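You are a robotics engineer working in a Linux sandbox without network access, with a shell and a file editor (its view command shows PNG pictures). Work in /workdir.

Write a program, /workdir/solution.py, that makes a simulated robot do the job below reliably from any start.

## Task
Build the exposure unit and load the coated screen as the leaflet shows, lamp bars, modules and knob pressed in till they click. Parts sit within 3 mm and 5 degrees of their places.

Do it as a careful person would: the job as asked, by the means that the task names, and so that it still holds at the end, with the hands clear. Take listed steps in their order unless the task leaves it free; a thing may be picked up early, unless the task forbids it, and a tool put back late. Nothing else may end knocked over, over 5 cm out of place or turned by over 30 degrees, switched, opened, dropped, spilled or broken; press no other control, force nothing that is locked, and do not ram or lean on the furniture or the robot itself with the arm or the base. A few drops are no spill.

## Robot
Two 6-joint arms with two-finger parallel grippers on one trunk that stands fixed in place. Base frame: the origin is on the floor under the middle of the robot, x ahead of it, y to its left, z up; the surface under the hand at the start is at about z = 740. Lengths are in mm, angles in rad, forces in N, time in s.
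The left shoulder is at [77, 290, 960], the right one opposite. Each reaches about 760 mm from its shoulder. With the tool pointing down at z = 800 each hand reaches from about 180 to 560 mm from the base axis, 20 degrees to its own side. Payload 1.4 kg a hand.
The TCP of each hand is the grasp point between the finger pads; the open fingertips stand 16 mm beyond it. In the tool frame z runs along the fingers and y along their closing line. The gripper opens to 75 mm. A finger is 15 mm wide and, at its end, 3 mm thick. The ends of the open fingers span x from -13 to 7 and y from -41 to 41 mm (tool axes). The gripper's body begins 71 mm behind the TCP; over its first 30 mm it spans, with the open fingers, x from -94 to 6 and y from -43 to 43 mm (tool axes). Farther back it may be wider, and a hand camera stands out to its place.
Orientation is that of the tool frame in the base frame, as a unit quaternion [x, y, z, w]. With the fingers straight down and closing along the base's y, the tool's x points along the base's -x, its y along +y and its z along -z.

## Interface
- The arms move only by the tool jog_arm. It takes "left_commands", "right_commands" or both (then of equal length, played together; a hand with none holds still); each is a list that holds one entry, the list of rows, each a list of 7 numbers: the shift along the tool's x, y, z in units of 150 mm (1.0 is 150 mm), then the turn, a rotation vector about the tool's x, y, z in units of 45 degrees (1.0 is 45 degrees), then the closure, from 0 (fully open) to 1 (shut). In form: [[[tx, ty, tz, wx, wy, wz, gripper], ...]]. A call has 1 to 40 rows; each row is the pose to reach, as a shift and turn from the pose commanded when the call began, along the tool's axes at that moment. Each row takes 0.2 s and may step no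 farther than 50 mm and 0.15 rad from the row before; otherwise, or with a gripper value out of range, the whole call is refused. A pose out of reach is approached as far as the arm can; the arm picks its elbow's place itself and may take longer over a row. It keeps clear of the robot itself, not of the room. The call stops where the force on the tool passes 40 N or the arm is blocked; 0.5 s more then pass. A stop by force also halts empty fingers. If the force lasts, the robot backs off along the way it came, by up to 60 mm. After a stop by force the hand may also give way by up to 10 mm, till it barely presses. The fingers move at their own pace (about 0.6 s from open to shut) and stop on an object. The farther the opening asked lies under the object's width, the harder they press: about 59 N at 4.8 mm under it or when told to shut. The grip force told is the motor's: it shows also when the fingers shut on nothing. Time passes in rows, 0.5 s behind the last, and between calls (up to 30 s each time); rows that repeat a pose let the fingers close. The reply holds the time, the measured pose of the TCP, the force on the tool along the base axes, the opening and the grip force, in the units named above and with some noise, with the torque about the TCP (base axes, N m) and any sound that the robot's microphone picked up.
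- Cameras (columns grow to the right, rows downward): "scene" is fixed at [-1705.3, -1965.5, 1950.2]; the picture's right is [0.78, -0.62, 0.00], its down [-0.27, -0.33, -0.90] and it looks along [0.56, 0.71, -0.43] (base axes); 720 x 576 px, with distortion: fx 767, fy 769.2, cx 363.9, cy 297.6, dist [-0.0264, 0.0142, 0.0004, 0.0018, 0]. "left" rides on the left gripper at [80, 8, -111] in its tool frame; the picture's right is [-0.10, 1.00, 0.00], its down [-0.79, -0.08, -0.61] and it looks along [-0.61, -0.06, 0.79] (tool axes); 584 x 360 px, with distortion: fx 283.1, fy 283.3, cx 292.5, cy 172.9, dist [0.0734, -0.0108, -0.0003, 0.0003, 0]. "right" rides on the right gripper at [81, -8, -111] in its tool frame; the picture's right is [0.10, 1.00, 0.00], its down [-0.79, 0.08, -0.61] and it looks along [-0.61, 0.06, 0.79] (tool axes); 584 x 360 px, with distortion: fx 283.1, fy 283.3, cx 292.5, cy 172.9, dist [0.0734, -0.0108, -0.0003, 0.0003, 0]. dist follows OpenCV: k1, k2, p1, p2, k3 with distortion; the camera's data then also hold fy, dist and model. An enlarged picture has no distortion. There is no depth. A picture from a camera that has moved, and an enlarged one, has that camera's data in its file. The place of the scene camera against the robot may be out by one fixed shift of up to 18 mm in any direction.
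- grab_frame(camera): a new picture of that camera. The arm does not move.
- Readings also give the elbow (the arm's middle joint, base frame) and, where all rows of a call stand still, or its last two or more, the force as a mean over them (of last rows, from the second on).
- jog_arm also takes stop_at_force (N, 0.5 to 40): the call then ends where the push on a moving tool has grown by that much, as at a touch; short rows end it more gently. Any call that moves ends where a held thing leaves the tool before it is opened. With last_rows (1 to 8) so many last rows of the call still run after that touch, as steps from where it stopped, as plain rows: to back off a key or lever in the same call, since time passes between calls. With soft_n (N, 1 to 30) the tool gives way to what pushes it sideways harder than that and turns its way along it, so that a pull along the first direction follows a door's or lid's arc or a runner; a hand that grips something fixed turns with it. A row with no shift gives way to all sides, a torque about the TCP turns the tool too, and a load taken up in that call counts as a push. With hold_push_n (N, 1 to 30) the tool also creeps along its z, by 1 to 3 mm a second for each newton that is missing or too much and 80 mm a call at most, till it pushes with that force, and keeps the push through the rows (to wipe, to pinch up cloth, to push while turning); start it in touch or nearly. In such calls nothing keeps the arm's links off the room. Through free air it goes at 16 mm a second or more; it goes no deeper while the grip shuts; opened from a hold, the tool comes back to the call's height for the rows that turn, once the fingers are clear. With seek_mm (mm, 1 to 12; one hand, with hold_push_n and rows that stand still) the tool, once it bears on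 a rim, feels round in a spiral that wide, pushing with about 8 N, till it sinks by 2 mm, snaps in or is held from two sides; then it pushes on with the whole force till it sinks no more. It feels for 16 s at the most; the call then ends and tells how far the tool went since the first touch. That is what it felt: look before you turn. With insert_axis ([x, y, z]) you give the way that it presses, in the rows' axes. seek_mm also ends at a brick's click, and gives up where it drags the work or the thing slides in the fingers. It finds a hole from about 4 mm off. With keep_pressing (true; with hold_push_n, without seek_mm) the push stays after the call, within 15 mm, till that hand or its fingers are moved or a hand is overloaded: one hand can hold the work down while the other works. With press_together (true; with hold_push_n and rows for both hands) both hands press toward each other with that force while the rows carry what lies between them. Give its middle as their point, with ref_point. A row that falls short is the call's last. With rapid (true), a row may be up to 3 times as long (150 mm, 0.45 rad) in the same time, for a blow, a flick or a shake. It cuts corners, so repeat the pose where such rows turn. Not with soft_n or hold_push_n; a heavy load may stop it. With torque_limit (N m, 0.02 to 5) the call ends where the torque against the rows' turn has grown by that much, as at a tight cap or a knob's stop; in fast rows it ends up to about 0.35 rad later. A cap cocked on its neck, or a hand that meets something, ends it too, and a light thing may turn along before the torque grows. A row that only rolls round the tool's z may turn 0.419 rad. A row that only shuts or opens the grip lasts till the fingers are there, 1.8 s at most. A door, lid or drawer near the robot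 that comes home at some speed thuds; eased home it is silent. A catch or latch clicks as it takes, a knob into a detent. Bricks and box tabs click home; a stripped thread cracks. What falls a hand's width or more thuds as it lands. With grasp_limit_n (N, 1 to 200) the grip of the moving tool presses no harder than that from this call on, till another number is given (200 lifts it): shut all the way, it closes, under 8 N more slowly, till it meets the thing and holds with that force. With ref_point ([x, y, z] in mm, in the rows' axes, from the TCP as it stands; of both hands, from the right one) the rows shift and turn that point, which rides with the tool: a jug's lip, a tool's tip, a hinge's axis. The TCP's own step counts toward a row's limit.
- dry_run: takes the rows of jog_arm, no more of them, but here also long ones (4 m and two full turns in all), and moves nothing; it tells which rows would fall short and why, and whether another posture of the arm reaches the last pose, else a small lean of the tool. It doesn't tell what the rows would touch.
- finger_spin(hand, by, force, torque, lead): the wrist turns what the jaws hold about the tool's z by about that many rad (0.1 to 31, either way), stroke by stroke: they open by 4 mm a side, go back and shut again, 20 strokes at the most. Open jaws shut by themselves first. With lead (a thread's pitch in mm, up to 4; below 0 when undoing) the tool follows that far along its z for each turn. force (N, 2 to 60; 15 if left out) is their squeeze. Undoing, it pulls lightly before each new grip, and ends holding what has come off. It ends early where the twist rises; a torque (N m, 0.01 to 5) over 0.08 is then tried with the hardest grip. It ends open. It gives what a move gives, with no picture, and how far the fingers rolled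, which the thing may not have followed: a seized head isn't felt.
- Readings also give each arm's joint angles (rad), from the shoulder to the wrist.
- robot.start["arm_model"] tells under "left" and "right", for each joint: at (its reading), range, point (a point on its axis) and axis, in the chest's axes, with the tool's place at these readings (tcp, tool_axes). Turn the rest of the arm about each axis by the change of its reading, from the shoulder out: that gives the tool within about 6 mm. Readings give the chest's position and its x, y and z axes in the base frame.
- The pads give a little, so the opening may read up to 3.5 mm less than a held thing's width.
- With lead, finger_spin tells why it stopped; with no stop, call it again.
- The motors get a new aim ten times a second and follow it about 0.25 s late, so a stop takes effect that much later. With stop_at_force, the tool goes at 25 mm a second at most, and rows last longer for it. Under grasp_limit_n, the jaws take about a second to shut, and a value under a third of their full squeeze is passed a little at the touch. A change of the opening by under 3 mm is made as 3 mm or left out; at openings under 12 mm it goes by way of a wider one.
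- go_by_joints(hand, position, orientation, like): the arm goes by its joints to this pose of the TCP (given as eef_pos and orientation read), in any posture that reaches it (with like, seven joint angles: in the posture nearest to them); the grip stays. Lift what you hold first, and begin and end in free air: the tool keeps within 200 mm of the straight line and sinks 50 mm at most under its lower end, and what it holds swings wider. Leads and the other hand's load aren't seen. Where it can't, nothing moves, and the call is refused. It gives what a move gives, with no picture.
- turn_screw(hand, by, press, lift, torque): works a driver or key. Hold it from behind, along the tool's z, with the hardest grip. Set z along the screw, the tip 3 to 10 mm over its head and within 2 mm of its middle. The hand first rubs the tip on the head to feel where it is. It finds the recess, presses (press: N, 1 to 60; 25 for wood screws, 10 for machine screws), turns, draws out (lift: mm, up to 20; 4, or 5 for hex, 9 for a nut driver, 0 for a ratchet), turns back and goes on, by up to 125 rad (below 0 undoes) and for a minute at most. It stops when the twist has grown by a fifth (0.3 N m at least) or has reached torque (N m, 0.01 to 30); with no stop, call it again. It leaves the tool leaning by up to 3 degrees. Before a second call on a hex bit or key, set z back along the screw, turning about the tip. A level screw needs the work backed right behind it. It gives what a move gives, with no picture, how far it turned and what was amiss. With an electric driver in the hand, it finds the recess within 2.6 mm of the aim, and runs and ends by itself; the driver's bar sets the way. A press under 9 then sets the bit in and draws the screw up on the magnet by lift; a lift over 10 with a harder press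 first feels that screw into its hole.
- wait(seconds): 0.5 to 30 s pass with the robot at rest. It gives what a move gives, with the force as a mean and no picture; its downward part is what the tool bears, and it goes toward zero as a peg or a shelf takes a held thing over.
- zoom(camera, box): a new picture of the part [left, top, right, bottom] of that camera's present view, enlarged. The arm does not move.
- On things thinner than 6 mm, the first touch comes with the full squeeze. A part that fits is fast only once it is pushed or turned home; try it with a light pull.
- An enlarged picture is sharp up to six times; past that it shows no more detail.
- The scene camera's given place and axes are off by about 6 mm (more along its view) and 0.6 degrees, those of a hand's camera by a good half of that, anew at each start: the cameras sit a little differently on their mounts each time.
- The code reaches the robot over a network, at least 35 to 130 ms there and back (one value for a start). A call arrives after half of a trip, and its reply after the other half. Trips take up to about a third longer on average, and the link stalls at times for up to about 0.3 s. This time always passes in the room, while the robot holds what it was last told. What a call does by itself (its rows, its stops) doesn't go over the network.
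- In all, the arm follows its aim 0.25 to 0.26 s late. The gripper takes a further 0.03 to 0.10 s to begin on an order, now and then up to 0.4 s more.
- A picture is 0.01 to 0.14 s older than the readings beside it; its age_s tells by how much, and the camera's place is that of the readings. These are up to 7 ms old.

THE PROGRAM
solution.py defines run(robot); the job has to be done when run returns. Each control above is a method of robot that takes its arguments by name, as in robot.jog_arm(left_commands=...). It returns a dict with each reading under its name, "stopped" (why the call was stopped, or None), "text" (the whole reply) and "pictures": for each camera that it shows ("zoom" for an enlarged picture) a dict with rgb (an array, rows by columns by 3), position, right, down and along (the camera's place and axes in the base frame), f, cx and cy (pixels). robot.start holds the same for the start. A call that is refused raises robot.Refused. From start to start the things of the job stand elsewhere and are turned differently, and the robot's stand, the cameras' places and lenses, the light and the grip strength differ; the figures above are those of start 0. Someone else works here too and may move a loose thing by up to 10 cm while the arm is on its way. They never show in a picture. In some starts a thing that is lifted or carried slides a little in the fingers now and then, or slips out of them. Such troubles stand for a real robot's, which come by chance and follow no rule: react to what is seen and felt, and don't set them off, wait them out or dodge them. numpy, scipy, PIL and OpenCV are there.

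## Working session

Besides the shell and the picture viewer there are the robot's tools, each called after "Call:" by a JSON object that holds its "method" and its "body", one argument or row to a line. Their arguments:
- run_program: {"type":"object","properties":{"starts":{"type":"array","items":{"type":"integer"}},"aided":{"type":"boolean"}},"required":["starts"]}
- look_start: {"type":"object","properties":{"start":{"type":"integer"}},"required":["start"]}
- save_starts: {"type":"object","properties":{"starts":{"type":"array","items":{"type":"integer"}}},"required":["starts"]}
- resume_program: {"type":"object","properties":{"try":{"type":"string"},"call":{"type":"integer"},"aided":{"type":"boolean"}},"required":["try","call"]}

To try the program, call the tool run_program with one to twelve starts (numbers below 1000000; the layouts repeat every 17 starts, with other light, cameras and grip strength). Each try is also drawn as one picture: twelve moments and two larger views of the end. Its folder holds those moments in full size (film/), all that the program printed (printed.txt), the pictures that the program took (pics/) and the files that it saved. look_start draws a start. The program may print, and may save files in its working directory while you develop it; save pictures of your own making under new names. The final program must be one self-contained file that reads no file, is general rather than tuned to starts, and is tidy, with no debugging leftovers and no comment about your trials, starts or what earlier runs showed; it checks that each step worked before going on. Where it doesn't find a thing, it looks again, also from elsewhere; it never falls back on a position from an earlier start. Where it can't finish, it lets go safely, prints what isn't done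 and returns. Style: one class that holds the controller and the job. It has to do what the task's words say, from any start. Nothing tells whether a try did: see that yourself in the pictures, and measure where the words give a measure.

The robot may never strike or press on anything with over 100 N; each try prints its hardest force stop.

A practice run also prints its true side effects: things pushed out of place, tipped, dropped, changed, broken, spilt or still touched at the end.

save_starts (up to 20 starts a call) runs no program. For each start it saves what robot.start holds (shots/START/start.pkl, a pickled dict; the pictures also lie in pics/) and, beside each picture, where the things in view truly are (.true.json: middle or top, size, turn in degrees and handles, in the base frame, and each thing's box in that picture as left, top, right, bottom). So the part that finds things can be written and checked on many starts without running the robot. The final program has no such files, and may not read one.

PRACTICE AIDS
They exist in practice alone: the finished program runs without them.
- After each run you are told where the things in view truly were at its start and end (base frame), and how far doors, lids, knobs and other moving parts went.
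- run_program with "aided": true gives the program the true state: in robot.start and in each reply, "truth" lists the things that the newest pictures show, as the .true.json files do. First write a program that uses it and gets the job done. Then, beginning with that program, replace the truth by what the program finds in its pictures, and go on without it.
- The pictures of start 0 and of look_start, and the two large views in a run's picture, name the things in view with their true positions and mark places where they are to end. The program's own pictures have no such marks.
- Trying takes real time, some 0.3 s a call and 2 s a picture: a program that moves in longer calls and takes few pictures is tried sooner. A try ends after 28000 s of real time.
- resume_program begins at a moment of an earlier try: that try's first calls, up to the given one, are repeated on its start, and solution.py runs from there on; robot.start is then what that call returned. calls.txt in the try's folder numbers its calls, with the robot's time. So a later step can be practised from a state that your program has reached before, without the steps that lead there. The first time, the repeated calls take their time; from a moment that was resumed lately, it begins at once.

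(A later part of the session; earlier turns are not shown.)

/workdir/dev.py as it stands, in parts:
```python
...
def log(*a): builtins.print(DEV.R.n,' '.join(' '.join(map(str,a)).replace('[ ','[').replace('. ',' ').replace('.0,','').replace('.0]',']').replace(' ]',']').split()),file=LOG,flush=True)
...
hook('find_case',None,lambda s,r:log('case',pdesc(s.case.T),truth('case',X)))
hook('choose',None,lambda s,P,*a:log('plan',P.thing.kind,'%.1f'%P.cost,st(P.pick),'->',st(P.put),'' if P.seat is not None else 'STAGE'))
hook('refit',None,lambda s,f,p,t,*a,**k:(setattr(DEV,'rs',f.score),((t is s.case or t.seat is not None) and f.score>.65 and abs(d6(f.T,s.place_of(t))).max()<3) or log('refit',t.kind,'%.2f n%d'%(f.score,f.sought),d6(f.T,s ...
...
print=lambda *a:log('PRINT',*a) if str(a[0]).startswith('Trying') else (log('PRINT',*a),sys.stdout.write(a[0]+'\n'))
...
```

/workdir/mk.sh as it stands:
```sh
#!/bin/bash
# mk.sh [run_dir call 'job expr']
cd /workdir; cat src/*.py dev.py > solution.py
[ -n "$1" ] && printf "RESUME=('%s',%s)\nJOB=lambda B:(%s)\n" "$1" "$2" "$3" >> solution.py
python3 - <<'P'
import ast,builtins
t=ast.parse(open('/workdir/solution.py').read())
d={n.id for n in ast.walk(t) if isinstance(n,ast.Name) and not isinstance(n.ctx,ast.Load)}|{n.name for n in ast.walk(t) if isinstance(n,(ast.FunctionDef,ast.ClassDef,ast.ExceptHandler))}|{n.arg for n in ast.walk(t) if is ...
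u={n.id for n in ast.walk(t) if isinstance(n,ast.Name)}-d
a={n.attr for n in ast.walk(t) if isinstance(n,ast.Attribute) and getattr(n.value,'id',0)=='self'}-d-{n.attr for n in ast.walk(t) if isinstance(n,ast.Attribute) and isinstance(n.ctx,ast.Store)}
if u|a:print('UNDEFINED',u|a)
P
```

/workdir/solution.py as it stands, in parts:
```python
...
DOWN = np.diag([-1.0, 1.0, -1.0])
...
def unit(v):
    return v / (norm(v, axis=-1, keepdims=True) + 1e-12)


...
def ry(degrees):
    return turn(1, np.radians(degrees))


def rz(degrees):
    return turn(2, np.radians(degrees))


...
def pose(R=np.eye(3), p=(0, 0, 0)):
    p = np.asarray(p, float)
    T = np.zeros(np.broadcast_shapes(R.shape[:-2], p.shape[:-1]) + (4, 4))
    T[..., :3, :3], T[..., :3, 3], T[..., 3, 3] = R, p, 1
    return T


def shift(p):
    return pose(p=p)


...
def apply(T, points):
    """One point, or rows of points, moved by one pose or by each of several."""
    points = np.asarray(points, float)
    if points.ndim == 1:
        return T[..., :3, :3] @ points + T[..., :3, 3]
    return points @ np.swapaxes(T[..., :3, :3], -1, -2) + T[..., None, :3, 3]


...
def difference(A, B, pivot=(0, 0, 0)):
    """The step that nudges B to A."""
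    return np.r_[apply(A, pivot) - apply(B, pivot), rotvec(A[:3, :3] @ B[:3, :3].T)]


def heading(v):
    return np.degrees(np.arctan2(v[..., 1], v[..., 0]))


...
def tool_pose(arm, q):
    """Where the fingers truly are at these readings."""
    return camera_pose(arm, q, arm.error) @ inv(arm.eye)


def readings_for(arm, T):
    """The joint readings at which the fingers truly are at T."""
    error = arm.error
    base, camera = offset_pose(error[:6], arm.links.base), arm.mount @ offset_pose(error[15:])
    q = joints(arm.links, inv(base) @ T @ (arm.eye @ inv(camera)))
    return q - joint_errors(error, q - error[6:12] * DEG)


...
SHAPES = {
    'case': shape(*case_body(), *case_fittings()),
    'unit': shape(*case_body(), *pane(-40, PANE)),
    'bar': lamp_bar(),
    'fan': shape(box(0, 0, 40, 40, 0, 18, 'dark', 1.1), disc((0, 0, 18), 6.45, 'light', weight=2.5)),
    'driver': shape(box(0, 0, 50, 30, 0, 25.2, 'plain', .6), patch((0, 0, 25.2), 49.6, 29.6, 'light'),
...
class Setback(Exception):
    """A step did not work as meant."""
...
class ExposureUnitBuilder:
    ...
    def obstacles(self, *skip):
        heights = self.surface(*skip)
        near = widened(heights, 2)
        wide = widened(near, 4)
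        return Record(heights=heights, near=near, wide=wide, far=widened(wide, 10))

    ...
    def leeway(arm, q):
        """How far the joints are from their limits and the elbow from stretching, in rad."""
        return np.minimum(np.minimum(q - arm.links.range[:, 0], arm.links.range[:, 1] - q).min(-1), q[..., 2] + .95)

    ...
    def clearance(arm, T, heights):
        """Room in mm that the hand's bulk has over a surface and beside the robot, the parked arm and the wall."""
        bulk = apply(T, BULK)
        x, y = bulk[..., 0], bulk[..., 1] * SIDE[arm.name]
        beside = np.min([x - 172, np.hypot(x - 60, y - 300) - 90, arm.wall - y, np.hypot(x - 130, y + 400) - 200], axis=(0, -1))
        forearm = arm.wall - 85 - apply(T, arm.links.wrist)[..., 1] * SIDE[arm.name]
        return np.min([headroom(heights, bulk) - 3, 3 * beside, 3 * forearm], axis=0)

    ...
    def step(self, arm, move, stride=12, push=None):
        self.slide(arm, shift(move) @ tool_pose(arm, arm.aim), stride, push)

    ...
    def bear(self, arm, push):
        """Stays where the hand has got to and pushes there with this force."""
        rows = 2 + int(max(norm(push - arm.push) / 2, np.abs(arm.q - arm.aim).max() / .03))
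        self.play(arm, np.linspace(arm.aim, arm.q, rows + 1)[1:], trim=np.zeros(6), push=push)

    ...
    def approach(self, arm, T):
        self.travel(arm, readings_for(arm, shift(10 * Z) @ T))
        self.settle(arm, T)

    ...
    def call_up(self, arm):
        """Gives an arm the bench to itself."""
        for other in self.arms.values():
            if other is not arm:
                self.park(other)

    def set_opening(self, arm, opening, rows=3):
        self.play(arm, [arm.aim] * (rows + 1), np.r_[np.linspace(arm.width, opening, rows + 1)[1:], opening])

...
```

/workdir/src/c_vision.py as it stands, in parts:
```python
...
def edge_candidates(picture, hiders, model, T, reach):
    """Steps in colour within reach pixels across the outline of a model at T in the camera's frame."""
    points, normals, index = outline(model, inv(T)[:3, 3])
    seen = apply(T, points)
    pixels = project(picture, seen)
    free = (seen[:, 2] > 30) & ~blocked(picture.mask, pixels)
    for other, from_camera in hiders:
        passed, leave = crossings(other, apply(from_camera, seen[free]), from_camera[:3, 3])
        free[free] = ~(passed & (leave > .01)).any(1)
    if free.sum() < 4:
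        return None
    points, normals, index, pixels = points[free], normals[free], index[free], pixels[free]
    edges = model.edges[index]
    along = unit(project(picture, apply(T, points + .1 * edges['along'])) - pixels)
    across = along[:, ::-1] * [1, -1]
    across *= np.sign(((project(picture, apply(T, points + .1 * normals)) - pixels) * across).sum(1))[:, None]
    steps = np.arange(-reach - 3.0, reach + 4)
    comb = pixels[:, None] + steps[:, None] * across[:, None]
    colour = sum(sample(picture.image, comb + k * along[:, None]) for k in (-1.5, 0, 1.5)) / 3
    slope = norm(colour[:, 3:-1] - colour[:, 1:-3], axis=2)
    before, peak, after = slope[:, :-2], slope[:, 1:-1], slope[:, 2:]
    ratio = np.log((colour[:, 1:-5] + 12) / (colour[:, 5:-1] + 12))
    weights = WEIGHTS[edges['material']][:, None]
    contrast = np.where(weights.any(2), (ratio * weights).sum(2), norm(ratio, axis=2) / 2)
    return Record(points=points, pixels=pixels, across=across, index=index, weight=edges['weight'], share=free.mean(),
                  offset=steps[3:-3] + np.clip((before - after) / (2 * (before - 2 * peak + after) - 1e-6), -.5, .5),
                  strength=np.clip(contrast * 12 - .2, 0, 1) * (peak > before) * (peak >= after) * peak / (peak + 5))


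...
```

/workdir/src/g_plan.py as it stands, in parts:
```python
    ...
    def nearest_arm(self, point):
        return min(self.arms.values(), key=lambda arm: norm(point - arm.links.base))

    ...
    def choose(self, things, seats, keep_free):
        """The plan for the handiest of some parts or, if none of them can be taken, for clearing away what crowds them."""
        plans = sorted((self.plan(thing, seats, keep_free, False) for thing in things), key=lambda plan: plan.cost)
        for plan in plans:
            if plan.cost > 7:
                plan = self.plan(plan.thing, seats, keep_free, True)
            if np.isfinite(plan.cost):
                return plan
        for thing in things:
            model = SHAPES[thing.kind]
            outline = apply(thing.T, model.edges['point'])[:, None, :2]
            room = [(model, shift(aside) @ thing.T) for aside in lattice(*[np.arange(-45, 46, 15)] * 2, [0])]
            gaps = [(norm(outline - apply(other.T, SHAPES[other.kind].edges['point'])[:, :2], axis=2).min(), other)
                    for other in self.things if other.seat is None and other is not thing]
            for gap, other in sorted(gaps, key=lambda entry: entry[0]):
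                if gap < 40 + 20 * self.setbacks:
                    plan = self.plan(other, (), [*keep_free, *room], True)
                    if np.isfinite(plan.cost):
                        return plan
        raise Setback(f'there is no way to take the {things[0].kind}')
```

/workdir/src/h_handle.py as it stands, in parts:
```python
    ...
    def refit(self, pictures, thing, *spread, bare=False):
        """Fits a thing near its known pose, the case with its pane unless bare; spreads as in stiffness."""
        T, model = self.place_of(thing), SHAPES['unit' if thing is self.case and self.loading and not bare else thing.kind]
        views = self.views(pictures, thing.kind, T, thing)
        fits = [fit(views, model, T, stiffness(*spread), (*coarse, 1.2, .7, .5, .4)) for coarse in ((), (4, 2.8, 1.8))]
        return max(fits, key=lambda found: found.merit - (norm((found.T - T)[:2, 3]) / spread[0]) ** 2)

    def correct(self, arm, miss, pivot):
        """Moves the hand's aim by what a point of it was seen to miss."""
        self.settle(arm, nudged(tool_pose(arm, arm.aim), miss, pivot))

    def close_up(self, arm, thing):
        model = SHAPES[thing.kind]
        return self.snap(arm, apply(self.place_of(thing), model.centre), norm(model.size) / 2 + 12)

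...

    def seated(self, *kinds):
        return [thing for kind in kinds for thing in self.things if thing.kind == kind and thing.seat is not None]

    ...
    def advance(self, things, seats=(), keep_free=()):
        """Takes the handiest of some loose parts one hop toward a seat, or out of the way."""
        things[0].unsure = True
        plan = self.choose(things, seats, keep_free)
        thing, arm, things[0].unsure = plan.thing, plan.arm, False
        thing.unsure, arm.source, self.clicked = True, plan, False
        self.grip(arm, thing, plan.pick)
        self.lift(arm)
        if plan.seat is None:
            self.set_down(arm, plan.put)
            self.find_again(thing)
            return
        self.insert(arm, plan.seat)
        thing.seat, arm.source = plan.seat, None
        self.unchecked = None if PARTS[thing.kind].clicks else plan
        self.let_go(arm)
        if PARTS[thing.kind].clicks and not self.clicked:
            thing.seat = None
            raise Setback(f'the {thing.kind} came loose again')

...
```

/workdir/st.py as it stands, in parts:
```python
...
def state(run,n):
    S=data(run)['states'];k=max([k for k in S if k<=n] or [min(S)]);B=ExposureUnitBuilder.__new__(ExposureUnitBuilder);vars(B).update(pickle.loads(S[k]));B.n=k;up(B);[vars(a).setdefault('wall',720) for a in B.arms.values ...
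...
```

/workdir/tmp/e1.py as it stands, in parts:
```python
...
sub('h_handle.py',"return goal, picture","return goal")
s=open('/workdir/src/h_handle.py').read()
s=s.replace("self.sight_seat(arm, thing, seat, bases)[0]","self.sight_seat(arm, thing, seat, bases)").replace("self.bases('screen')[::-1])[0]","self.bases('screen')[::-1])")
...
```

View /workdir/m.png

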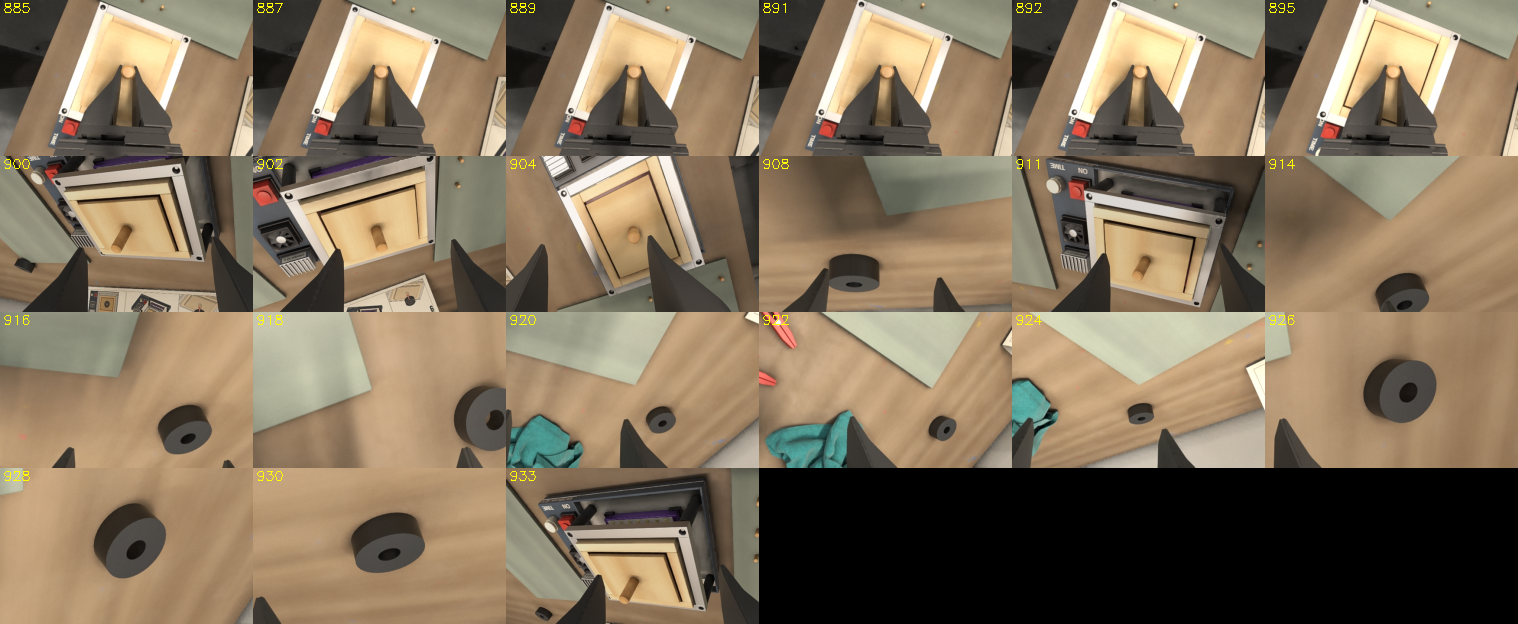

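```bash
cd /workdir && sed -n 148,216p src/f_move.py; grep -n "def fingers_at" -A12 src/*.py | cut -d- -f3- ; grep -n "BULK = " -B3 -A4 src/*.py | cut -d- -f3-; sed -n 1,33p src/d_core.py
```

```text
    def set_opening(self, arm, opening, rows=3):
        self.play(arm, [arm.aim] * (rows + 1), np.r_[np.linspace(arm.width, opening, rows + 1)[1:], opening])

    # ------------------------------------------------------------ first look round

    def lookouts(self, arm, point):
        """Safe postures from which the camera has a point in its free field."""
        q = self.chance.uniform([-1.2, -.4, -.8, -.55, -.45, -1.7], [1.2, 1, 1, .15, .45, 1.7], (40000, 6))
        q[:, 3] -= q[:, 1] + q[:, 2]
        q = np.vstack([arm.aim, q[self.leeway(arm, q) > .08]])
        T = tool_pose(arm, q)
        camera = T @ arm.eye
        seen = apply(inv(camera), point)
        ray, slope = unit(camera[:, :3, 3] - point), seen[:, :2] / np.maximum(seen[:, 2:], 1)
        good = np.flatnonzero((T[:, 2, 3] > 850) & (T[:, 2, 3] < 1000) & (ray[:, 2] > .5) & (np.abs(slope[:, 0]) < .7)
                              & (np.abs(slope[:, 1] + .28) < .16))
        heights = self.obstacles().far
        good = good[np.minimum(self.clearance(arm, T[good], heights), headroom(heights, fingers_at(T[good], 75))) > 35]
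        return Record(q=q[good], camera=camera[good], ray=ray[good], slope=slope[good], distance=norm(seen[good], axis=1))

    def sweep_bench(self, arm):
        """Wide pictures of the arm's half of the bench, then of the case from postures that differ widely."""
        pictures, case = [], None
        arm.opening = 0
        for bearing, reach in ((20, 235), (-10, 235), (-42, 250), (-35, 390), (-8, 390), (18, 390)):
            bearing, lean = (bearing, reach / 30 - 8) + self.chance.uniform(-3, 3, 2) * self.setbacks
            goal = self.polar(arm, bearing, reach, 1000 - reach / 6, lean)
            self.play(arm, [*self.sweep(arm, arm.aim, goal), goal])
            pictures.append(self.snap(arm))
        for picture in pictures[::-1] * 2:
            if not getattr(picture, 'sighting', None):
                found = self.sight_case(picture, case)
                case = case if found is None else found
        return pictures

    def calibrate(self, arm):
        point = apply(self.case.T, SHAPES['case'].centre)
        posts = self.lookouts(arm, point)
        worth = (np.abs(posts.slope[:, 0]) < .3) * (posts.distance > 240) * posts.ray[:, 2] / posts.distance
        chosen = [worth.argmax()]
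        for _ in range(6):
            apart = norm((posts.q[:, None] - posts.q[chosen]) * [1.5, 1, 1, 1, 1.3, .6], axis=2).min(1)
            chosen.append((apart * worth).argmax())
        pictures, arm.opening = [], 75
        for q in sorted(posts.q[chosen], key=lambda q: q[5]):
            self.travel(arm, q)
            pictures.append(self.snap(arm, point, 140))
            self.sight_case(pictures[-1], self.case.T)
        self.solve_eye(arm, pictures)
        return pictures

    def survey(self):
        for arm in self.arms.values():
            self.play(arm, self.sweep(arm, arm.aim, self.polar(arm, 35, 250, 960)))
        wide, close = [], []
        for arm in self.arms.values():
            wide += self.sweep_bench(arm)
            self.play(arm, self.sweep(arm, arm.aim, self.polar(arm, 35, 250, 960)))
        if not any(picture.sighting for picture in wide):
            raise Setback('the case is not in view')
        self.solve_arms(wide)
        self.find_fixtures(wide)
        for arm in self.arms.values():
            self.call_up(arm)
            close += self.calibrate(arm)
        self.solve_arms(wide + close)
        self.find_fixtures(wide)
        return wide

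src/c_vision.py:237:def fingers_at(T, opening):
    """Points on the fingers for tool poses and their openings."""
    spread = np.asarray(opening)[..., None, None] / 2 * np.sign(FINGERS[:, 1:2])
    return apply(T, FINGERS) + spread * T[..., None, :3, 1]


# ---------------------------------------------------------------- grasps

PADS = 9 * Z
STRAIGHT = [(np.eye(3), 16, 0), (np.eye(3), 8, 1.5)]
# How the hand may stand against a grasp: its turn, how much wider than the part it opens, and the cost.
# A small part turns square as the fingers shut on it, and one let go on an edge drops onto its face.
ASKEW = [(rx(a) @ rz(b), 18, 2 + (abs(a) + abs(b)) / 8) for a in range(-16, 17, 8) for b in range(-18, 19, 9) if a or b]
    return np.vstack([finger, finger * [1, -1, 1]]), np.vstack(bulk)


src/c_vision.py:234:FINGERS, BULK = hand_points()


def fingers_at(T, opening):
    """Points on the fingers for tool poses and their openings."""
class Setback(Exception):
    """A step did not work as meant."""


class Failure(Exception):
    """A step did not work however often it was tried."""


# A fit or a plan that is left with nothing to work on counts as a setback too.
SETBACKS = (Setback, ValueError, cv2.error)


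class ExposureUnitBuilder:
    """Controller and job."""

    def __init__(self, robot):
        self.robot = robot
        self.arms = {}
        start = robot.start
        for hand in HANDS:
            self.arms[hand] = Record(name=hand, links=read_links(start['arm_model'][hand], start['chest position']),
                                     error=ERROR_MEAN.copy(), calibrated=False, astray=False, held=None, grasp=None,
                                     source=None, point=PADS, wall=720)
        self.chance = np.random.default_rng(0)
        self.clicked = False
        self.setbacks = 0
        self.loading = False
        self.case = None
        self.unchecked = None
        self.things = []
        self.fixtures = []
        self.take_readings(start)
        for hand, arm in self.arms.items():
```

```bash
cd /workdir && python3 - <<'E'
def sub(p,a,b):
    s=open(p).read();assert a in s,a;open(p,'w').write(s.replace(a,b))
sub('src/h_handle.py','''    def seated(self, *kinds):
''','''    def draw_nearer(self, thing):
        """Draws a part that lies too far off for a grasp toward the robot, with the shut fingertips on its top."""
        model, heights = SHAPES[thing.kind], self.obstacles().far
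        top = np.r_[apply(thing.T, model.centre)[:2], apply(thing.T, model.corners)[:, 2].max()]
        arm = self.nearest_arm(top)
        way = (arm.links.base - top) * [1, 1, 0]
        far, way = norm(way) > 630, unit(way)
        tools = np.array([pose(rz(heading(-way)) @ ry(-lean) @ DOWN @ rz(roll), top) @ shift(-TIPS)
                          for lean in range(40, 71, 5) for roll in (90, -90)])
        room = np.min([self.clearance(arm, shift(pull * way) @ tools, heights) for pull in (0, 60)], axis=0)
        tools = tools[(room > 0) & (self.leeway(arm, readings_for(arm, tools)) > .1)]
        if not far or not len(tools):
            return
        self.call_up(arm)
        arm.opening, thing.unsure = 0, True
        self.approach(arm, shift(25 * Z) @ tools[0])
        found = self.refit([self.close_up(arm, thing)], thing, 5, 5, .7, .5, .5, 4)
        over = shift((found.T - thing.T)[:3, 3] + 20 * Z) @ tools[0]
        self.correct(arm, difference(over, tool_pose(arm, arm.q), TIPS), TIPS)
        self.step(arm, -20 * Z, 4)
        self.bear(arm, -9 * Z)
        self.step(arm, 60 * way, 3, 6 * way - 9 * Z)
        self.bear(arm, np.zeros(3))
        self.step(arm, 35 * Z, 7)
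        self.set_opening(arm, 75)
        thing.T = shift(40 * way) @ thing.T

    def seated(self, *kinds):
''')
sub('src/c_vision.py',"PADS = 9 * Z\n","PADS, TIPS = 9 * Z, 16 * Z\n")
sub('src/g_plan.py',"""        raise Setback(f'there is no way to take the {things[0].kind}')
""","""        return None
""")
sub('src/h_handle.py',"""        things[0].unsure = True
        plan = self.choose(things, seats, keep_free)
        thing, arm, things[0].unsure = plan.thing, plan.arm, False
""","""        plan = self.choose(things, seats, keep_free)
        if plan is None:
            things[0].unsure = True
            self.draw_nearer(things[0])
            raise Setback(f'there was no way to take the {things[0].kind}')
        thing, arm = plan.thing, plan.arm
""")
sub('src/h_handle.py',"        arm.opening, thing.unsure = 0, True\n","        arm.opening = 0\n")
sub('dev.py',"lambda s,P,*a:log('plan'","lambda s,P,*a:P and log('plan'")
E
sed -n '/^def hand_points/,/^FINGERS/p' src/c_vision.py; ./mk.sh; echo "JOB=lambda B:(B.persist(B.take_stock,['weight'],B.persist(B.survey)),[B.park(a) for a in B.arms.values()],keep(B))" >> solution.py; cat > t29.py <<'E'
from st import *
B=state('053_start431',1166);arm=B.arms['right'];heights=B.obstacles().far
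for x in (740,760,776,790,805):
    top=np.array([x,-370,762.]);way=unit((arm.links.base-top)*[1,1,0])
    L=[(lean,roll) for lean in range(40,76,5) for roll in (90,-90)]
    tools=np.array([pose(rz(heading(-way))@ry(-lean)@DOWN@rz(roll),top)@shift(-TIPS) for lean,roll in L])
    room=np.min([B.clearance(arm,shift(p*way)@tools,heights) for p in (0,60)],axis=0);lee=B.leeway(arm,readings_for(arm,tools))
    print(x,' '.join('%d/%d:%.0f,%.2f'%(*l,r,e) for l,r,e in zip(L,room,lee) if e>-.3))
print(tools[0][:3,2])
E
python3 t29.py
```

```text
def hand_points():
    """Points on the shut fingers, and on the gripper's body, wrist and camera."""
    lines = [([-6, .1, 15], [6, .1, 15.5], 4), ([-6, 2.5, 14], [7, 2.5, 14], 4), ([-6, .1, 15], [-50, .1, -43], 10),
             ([8, .1, 14], [9, .1, -45], 8), ([8, 2, 14], [8, 7, -13], 5), ([8, 7, -13], [9, 24, -55], 7),
             ([-6, 2.5, 14], [-16, 7, -13], 5), ([-16, 7, -13], [-37, 24, -55], 7), ([-70, 24, -65], [5, 24, -65], 6)]
    finger = np.vstack([np.linspace(*entry) for entry in lines])
    bulk = [lattice(np.linspace(-94, 6, 6), np.linspace(-45, 45, 5), [-71]), lattice([-94], [-45, 0, 45], [-100]),
            lattice([66, 96], [-22, 0, 22], [-98, -125]), lattice([-129, -85, -44, 0, 41], [-32, 32], [-138, -195])]
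    return np.vstack([finger, finger * [1, -1, 1]]), np.vstack(bulk)


FINGERS, BULK = hand_points()
740 40/90:25,0.08 40/-90:48,0.11 45/90:17,0.31 45/-90:40,0.32 50/90:8,0.46 50/-90:31,0.47 55/90:-0,0.52 55/-90:23,0.55 60/90:-9,0.52 60/-90:15,0.54 65/90:-17,0.51 65/-90:6,0.54 70/90:-26,0.51 70/-90:-2,0.53 75/90:-34,0.50 75/-90:-11,0.52
760 45/90:17,0.02 45/-90:40,0.04 50/90:8,0.24 50/-90:31,0.25 55/90:-0,0.38 55/-90:23,0.39 60/90:-9,0.47 60/-90:15,0.48 65/90:-17,0.51 65/-90:6,0.54 70/90:-26,0.51 70/-90:-2,0.53 75/90:-34,0.50 75/-90:-11,0.52
776 50/90:8,-0.01 50/-90:31,0.01 55/90:-0,0.19 55/-90:23,0.20 60/90:-9,0.31 60/-90:15,0.32 65/90:-17,0.39 65/-90:6,0.39 70/90:-26,0.43 70/-90:-2,0.43 75/90:-34,0.44 75/-90:-11,0.44
790 55/90:-0,-0.05 55/-90:23,-0.03 60/90:-9,0.13 60/-90:15,0.14 65/90:-17,0.23 65/-90:6,0.24 70/90:-26,0.28 70/-90:-2,0.28 75/90:-34,0.30 75/-90:-11,0.30
805 60/90:6,-0.21 60/-90:9,-0.18 65/90:-5,-0.00 65/-90:6,0.00 70/90:-16,0.08 70/-90:-2,0.08 75/90:-27,0.10 75/-90:-11,0.10
[ 0.64 -0.06 -0.77]
```

Call:
{"method": "run_program", "body": {
  "starts": [529],
  "aided": true
}}

```text
start 529: the program ran to its end; ended at 115 s after 72 calls; force stops 0; side effects: none; picture: runs/061_start529/film.png
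truly, at the start (base frame, mm): exposure unit case middle [490.0, 104.0, 759.0], turned -89.0 degrees; corner post middle [311.0, 461.0, 771.0], turned 98.0 degrees; corner post middle [453.0, 388.0, 780.0], turned -59.0 degrees; corner post middle [343.0, 234.0, 748.0], turned 0.0 degrees; corner post middle [499.0, 310.0, 780.0], turned -92.0 degrees; framed glass pane middle [626.0, 487.0, 755.0], turned 155.0 degrees; coated screen middle [419.0, 506.0, 758.0], turned 90.0 degrees; pressure pad middle [610.0, -150.0, 780.0], turned -84.0 degrees; ring weight middle [687.0, -323.0, 758.0], turned -16.0 degrees; lamp bar middle [526.0, -159.0, 757.0], turned -84.0 degrees; lamp bar middle [482.0, -163.0, 757.0], turned -84.0 degrees; lamp bar middle [335.0, -79.0, 754.0], turned -60.0 degrees; lamp bar middle [356.0, -218.0, 757.0], turned -8.0 degrees; lamp driver middle [554.0, -324.0, 764.0], turned -25.0 degrees; cooling fan middle [474.0, -294.0, 758.0], turned -84.0 degrees; switch module middle [376.0, -327.0, 760.0], turned -176.0 degrees
truly, at the end (base frame, mm): exposure unit case middle [490.0, 104.0, 759.0], turned -89.0 degrees; corner post middle [311.0, 461.0, 771.0], turned 98.0 degrees; corner post middle [453.0, 388.0, 780.0], turned -59.0 degrees; corner post middle [343.0, 234.0, 748.0], turned 0.0 degrees; corner post middle [499.0, 310.0, 780.0], turned -92.0 degrees; framed glass pane middle [626.0, 487.0, 755.0], turned 155.0 degrees; coated screen middle [419.0, 506.0, 758.0], turned 90.0 degrees; pressure pad middle [610.0, -150.0, 780.0], turned -84.0 degrees; ring weight middle [687.0, -323.0, 758.0], turned -16.0 degrees; lamp bar middle [526.0, -159.0, 757.0], turned -84.0 degrees; lamp bar middle [482.0, -163.0, 757.0], turned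 -84.0 degrees; lamp bar middle [335.0, -79.0, 754.0], turned -60.0 degrees; lamp bar middle [356.0, -218.0, 757.0], turned -8.0 degrees; lamp driver middle [554.0, -324.0, 764.0], turned -25.0 degrees; cooling fan middle [474.0, -294.0, 758.0], turned -84.0 degrees; switch module middle [376.0, -327.0, 760.0], turned -176.0 degrees
```

```bash
cd /workdir; ls; ls runs | tail -20; cat mk.sh; cat setup_pad.txt; grep -n state runs/061_start529/log.txt | tail
```

```text
both.sh
cams.py
dev.py
ed.py
kev.py
kev2.py
kev3.py
kset.pkl
kset.py
last.py
lf.py
lf2.py
lf3.py
lg.sh
lib.py
m.png
m1.png
m2.png
m3.png
meas.py
mk.sh
mont.py
o0.txt
o1.txt
old
ov.sh
pics
prepane.py
raw.py
runs
setup_pad.txt
sh2.sh
shots
show.py
slips.py
sm.py
solution.py
src
st.py
start0
stats.py
t1.py
t10.py
t11.py
t12.py
t13.py
t130.py
t14.py
t15.py
t16.py
t17.py
t18.py
t19.py
t2.py
t20.py
t21.py
t22.py
t23.py
t24.py
t25.py
t26.py
t27.py
t28.py
t29.py
t3.py
t4.py
t4b.py
t5.py
t6.py
t7.py
t8.py
t9.py
tab.py
tip.py
tk.py
tk2.py
tmp
tp.py
x1.py
x2.py
x3.py
x4.py
059_start505
059_start506
059_start507
059_start508
059_start509
059_start510
059_start511
060_start512
060_start513
060_start514
060_start515
060_start516
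060_start529
060_start530
060_start531
060_start532
060_start533
060_start534
060_start535
061_start529
#!/bin/bash
# mk.sh [run_dir call 'job expr']
cd /workdir; cat src/*.py dev.py > solution.py
[ -n "$1" ] && printf "RESUME=('%s',%s)\nJOB=lambda B:(%s)\n" "$1" "$2" "$3" >> solution.py
python3 - <<'P'
import ast,builtins
t=ast.parse(open('/workdir/solution.py').read())
d={n.id for n in ast.walk(t) if isinstance(n,ast.Name) and not isinstance(n.ctx,ast.Load)}|{n.name for n in ast.walk(t) if isinstance(n,(ast.FunctionDef,ast.ClassDef,ast.ExceptHandler))}|{n.arg for n in ast.walk(t) if isinstance(n,ast.arg)}|{(n.asname or n.name).split('.')[0] for n in ast.walk(t) if isinstance(n,ast.alias)}|set(dir(builtins))|{'RESUME'}
u={n.id for n in ast.walk(t) if isinstance(n,ast.Name)}-d
a={n.attr for n in ast.walk(t) if isinstance(n,ast.Attribute) and getattr(n.value,'id',0)=='self'}-d-{n.attr for n in ast.walk(t) if isinstance(n,ast.Attribute) and isinstance(n.ctx,ast.Store)}
if u|a:print('UNDEFINED',u|a)
P
def overturn_plan(B,tip):
    pad=[t for t in B.things if t.kind=='pad'][0];ob=B.obstacles(pad);size=2*grasps('pad').family.max()+2
    picks=B.stances('pad',pad.T,np.eye(4)[None],STRAIGHT[:1],ob);picks=picks[picks['width']<15]
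    lie=shift(3*Z)@resting(SHAPES['pad'],tip);spots=np.concatenate(pose(rz(np.arange(0,360,15)),lattice([440,480],[-290,-250],[749])[:,None]))
    puts=B.stances('pad',lie,spots,STRAIGHT[:1],ob)
    tot=picks['cost']+least(puts['cost'],puts['family'],size)[picks['family']]
    pick=picks[tot.argmin()];put=puts[np.where(puts['family']==pick['family'],puts['cost'],np.inf).argmin()];pick['grasp']=put['grasp']
    return pad,pick,put,tot.min()
def setup(B):
    pad,pick,put,c=overturn_plan(B,rx(112));arm=B.arms[HANDS[pick['arm']]]
    B.grip(arm,pad,pick);B.lift(arm);B.set_down(arm,put);B.find_again(pad)
    def persist(self,action,*arguments):
        for self.setbacks in range(5):
            try:
                if self.setbacks:self.recover()
                return action(*arguments)
            except SETBACKS as e:print('Trying again',e)
        raise Failure
    ExposureUnitBuilder.persist=persist
    ExposureUnitBuilder.build=lambda B:B.install(LOADING[2:3])
    B.run()
3:72 -- state
```

```bash
cd /workdir; diff -ru old/v059 src; wc -l src/*.py
```

```text
diff -ru old/v059/c_vision.py src/c_vision.py
--- old/v059/c_vision.py	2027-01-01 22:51:51.448193544 +0000
+++ src/c_vision.py	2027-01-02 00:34:49.396822774 +0000
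@@ -242,7 +242,7 @@
 
 # ---------------------------------------------------------------- grasps
 
-PADS = 9 * Z
+PADS, TIPS = 9 * Z, 16 * Z
 STRAIGHT = [(np.eye(3), 16, 0), (np.eye(3), 8, 1.5)]
 # How the hand may stand against a grasp: its turn, how much wider than the part it opens, and the cost.
 # A small part turns square as the fingers shut on it, and one let go on an edge drops onto its face.
diff -ru old/v059/g_plan.py src/g_plan.py
--- old/v059/g_plan.py	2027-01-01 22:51:51.448318314 +0000
+++ src/g_plan.py	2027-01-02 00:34:49.397259334 +0000
@@ -213,5 +213,5 @@
                     plan = self.plan(other, (), [*keep_free, *room], True)
                     if np.isfinite(plan.cost):
                         return plan
-        raise Setback(f'there is no way to take the {things[0].kind}')
+        return None
 
diff -ru old/v059/h_handle.py src/h_handle.py
--- old/v059/h_handle.py	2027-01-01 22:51:51.448350244 +0000
+++ src/h_handle.py	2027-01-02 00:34:49.397473164 +0000
@@ -123,6 +123,33 @@
             self.step(arm, -3 * Z, 1, -3 * Z)
         self.let_go(arm, stance['margin'])
 
+    def draw_nearer(self, thing):
+        """Draws a part that lies too far off for a grasp toward the robot, with the shut fingertips on its top."""
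+        model, heights = SHAPES[thing.kind], self.obstacles().far
+        top = np.r_[apply(thing.T, model.centre)[:2], apply(thing.T, model.corners)[:, 2].max()]
+        arm = self.nearest_arm(top)
+        way = (arm.links.base - top) * [1, 1, 0]
+        far, way = norm(way) > 630, unit(way)
+        tools = np.array([pose(rz(heading(-way)) @ ry(-lean) @ DOWN @ rz(roll), top) @ shift(-TIPS)
+                          for lean in range(40, 71, 5) for roll in (90, -90)])
+        room = np.min([self.clearance(arm, shift(pull * way) @ tools, heights) for pull in (0, 60)], axis=0)
+        tools = tools[(room > 0) & (self.leeway(arm, readings_for(arm, tools)) > .1)]
+        if not far or not len(tools):
+            return
+        self.call_up(arm)
+        arm.opening = 0
+        self.approach(arm, shift(25 * Z) @ tools[0])
+        found = self.refit([self.close_up(arm, thing)], thing, 5, 5, .7, .5, .5, 4)
+        over = shift((found.T - thing.T)[:3, 3] + 20 * Z) @ tools[0]
+        self.correct(arm, difference(over, tool_pose(arm, arm.q), TIPS), TIPS)
+        self.step(arm, -20 * Z, 4)
+        self.bear(arm, -9 * Z)
+        self.step(arm, 60 * way, 3, 6 * way - 9 * Z)
+        self.bear(arm, np.zeros(3))
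+        self.step(arm, 35 * Z, 7)
+        self.set_opening(arm, 75)
+        thing.T = shift(40 * way) @ thing.T
+
     def seated(self, *kinds):
         return [thing for kind in kinds for thing in self.things if thing.kind == kind and thing.seat is not None]
 
@@ -406,9 +433,12 @@
 
     def advance(self, things, seats=(), keep_free=()):
         """Takes the handiest of some loose parts one hop toward a seat, or out of the way."""
-        things[0].unsure = True
         plan = self.choose(things, seats, keep_free)
-        thing, arm, things[0].unsure = plan.thing, plan.arm, False
+        if plan is None:
+            things[0].unsure = True
+            self.draw_nearer(things[0])
+            raise Setback(f'there was no way to take the {things[0].kind}')
+        thing, arm = plan.thing, plan.arm
         thing.unsure, arm.source, self.clicked = True, plan, False
         self.grip(arm, thing, plan.pick)
         self.lift(arm)
   209 src/a_geom.py
   288 src/b_shapes.py
   287 src/c_vision.py
   167 src/d_core.py
   156 src/e_find.py
   216 src/f_move.py
   217 src/g_plan.py
   534 src/h_handle.py
  2074 total
```

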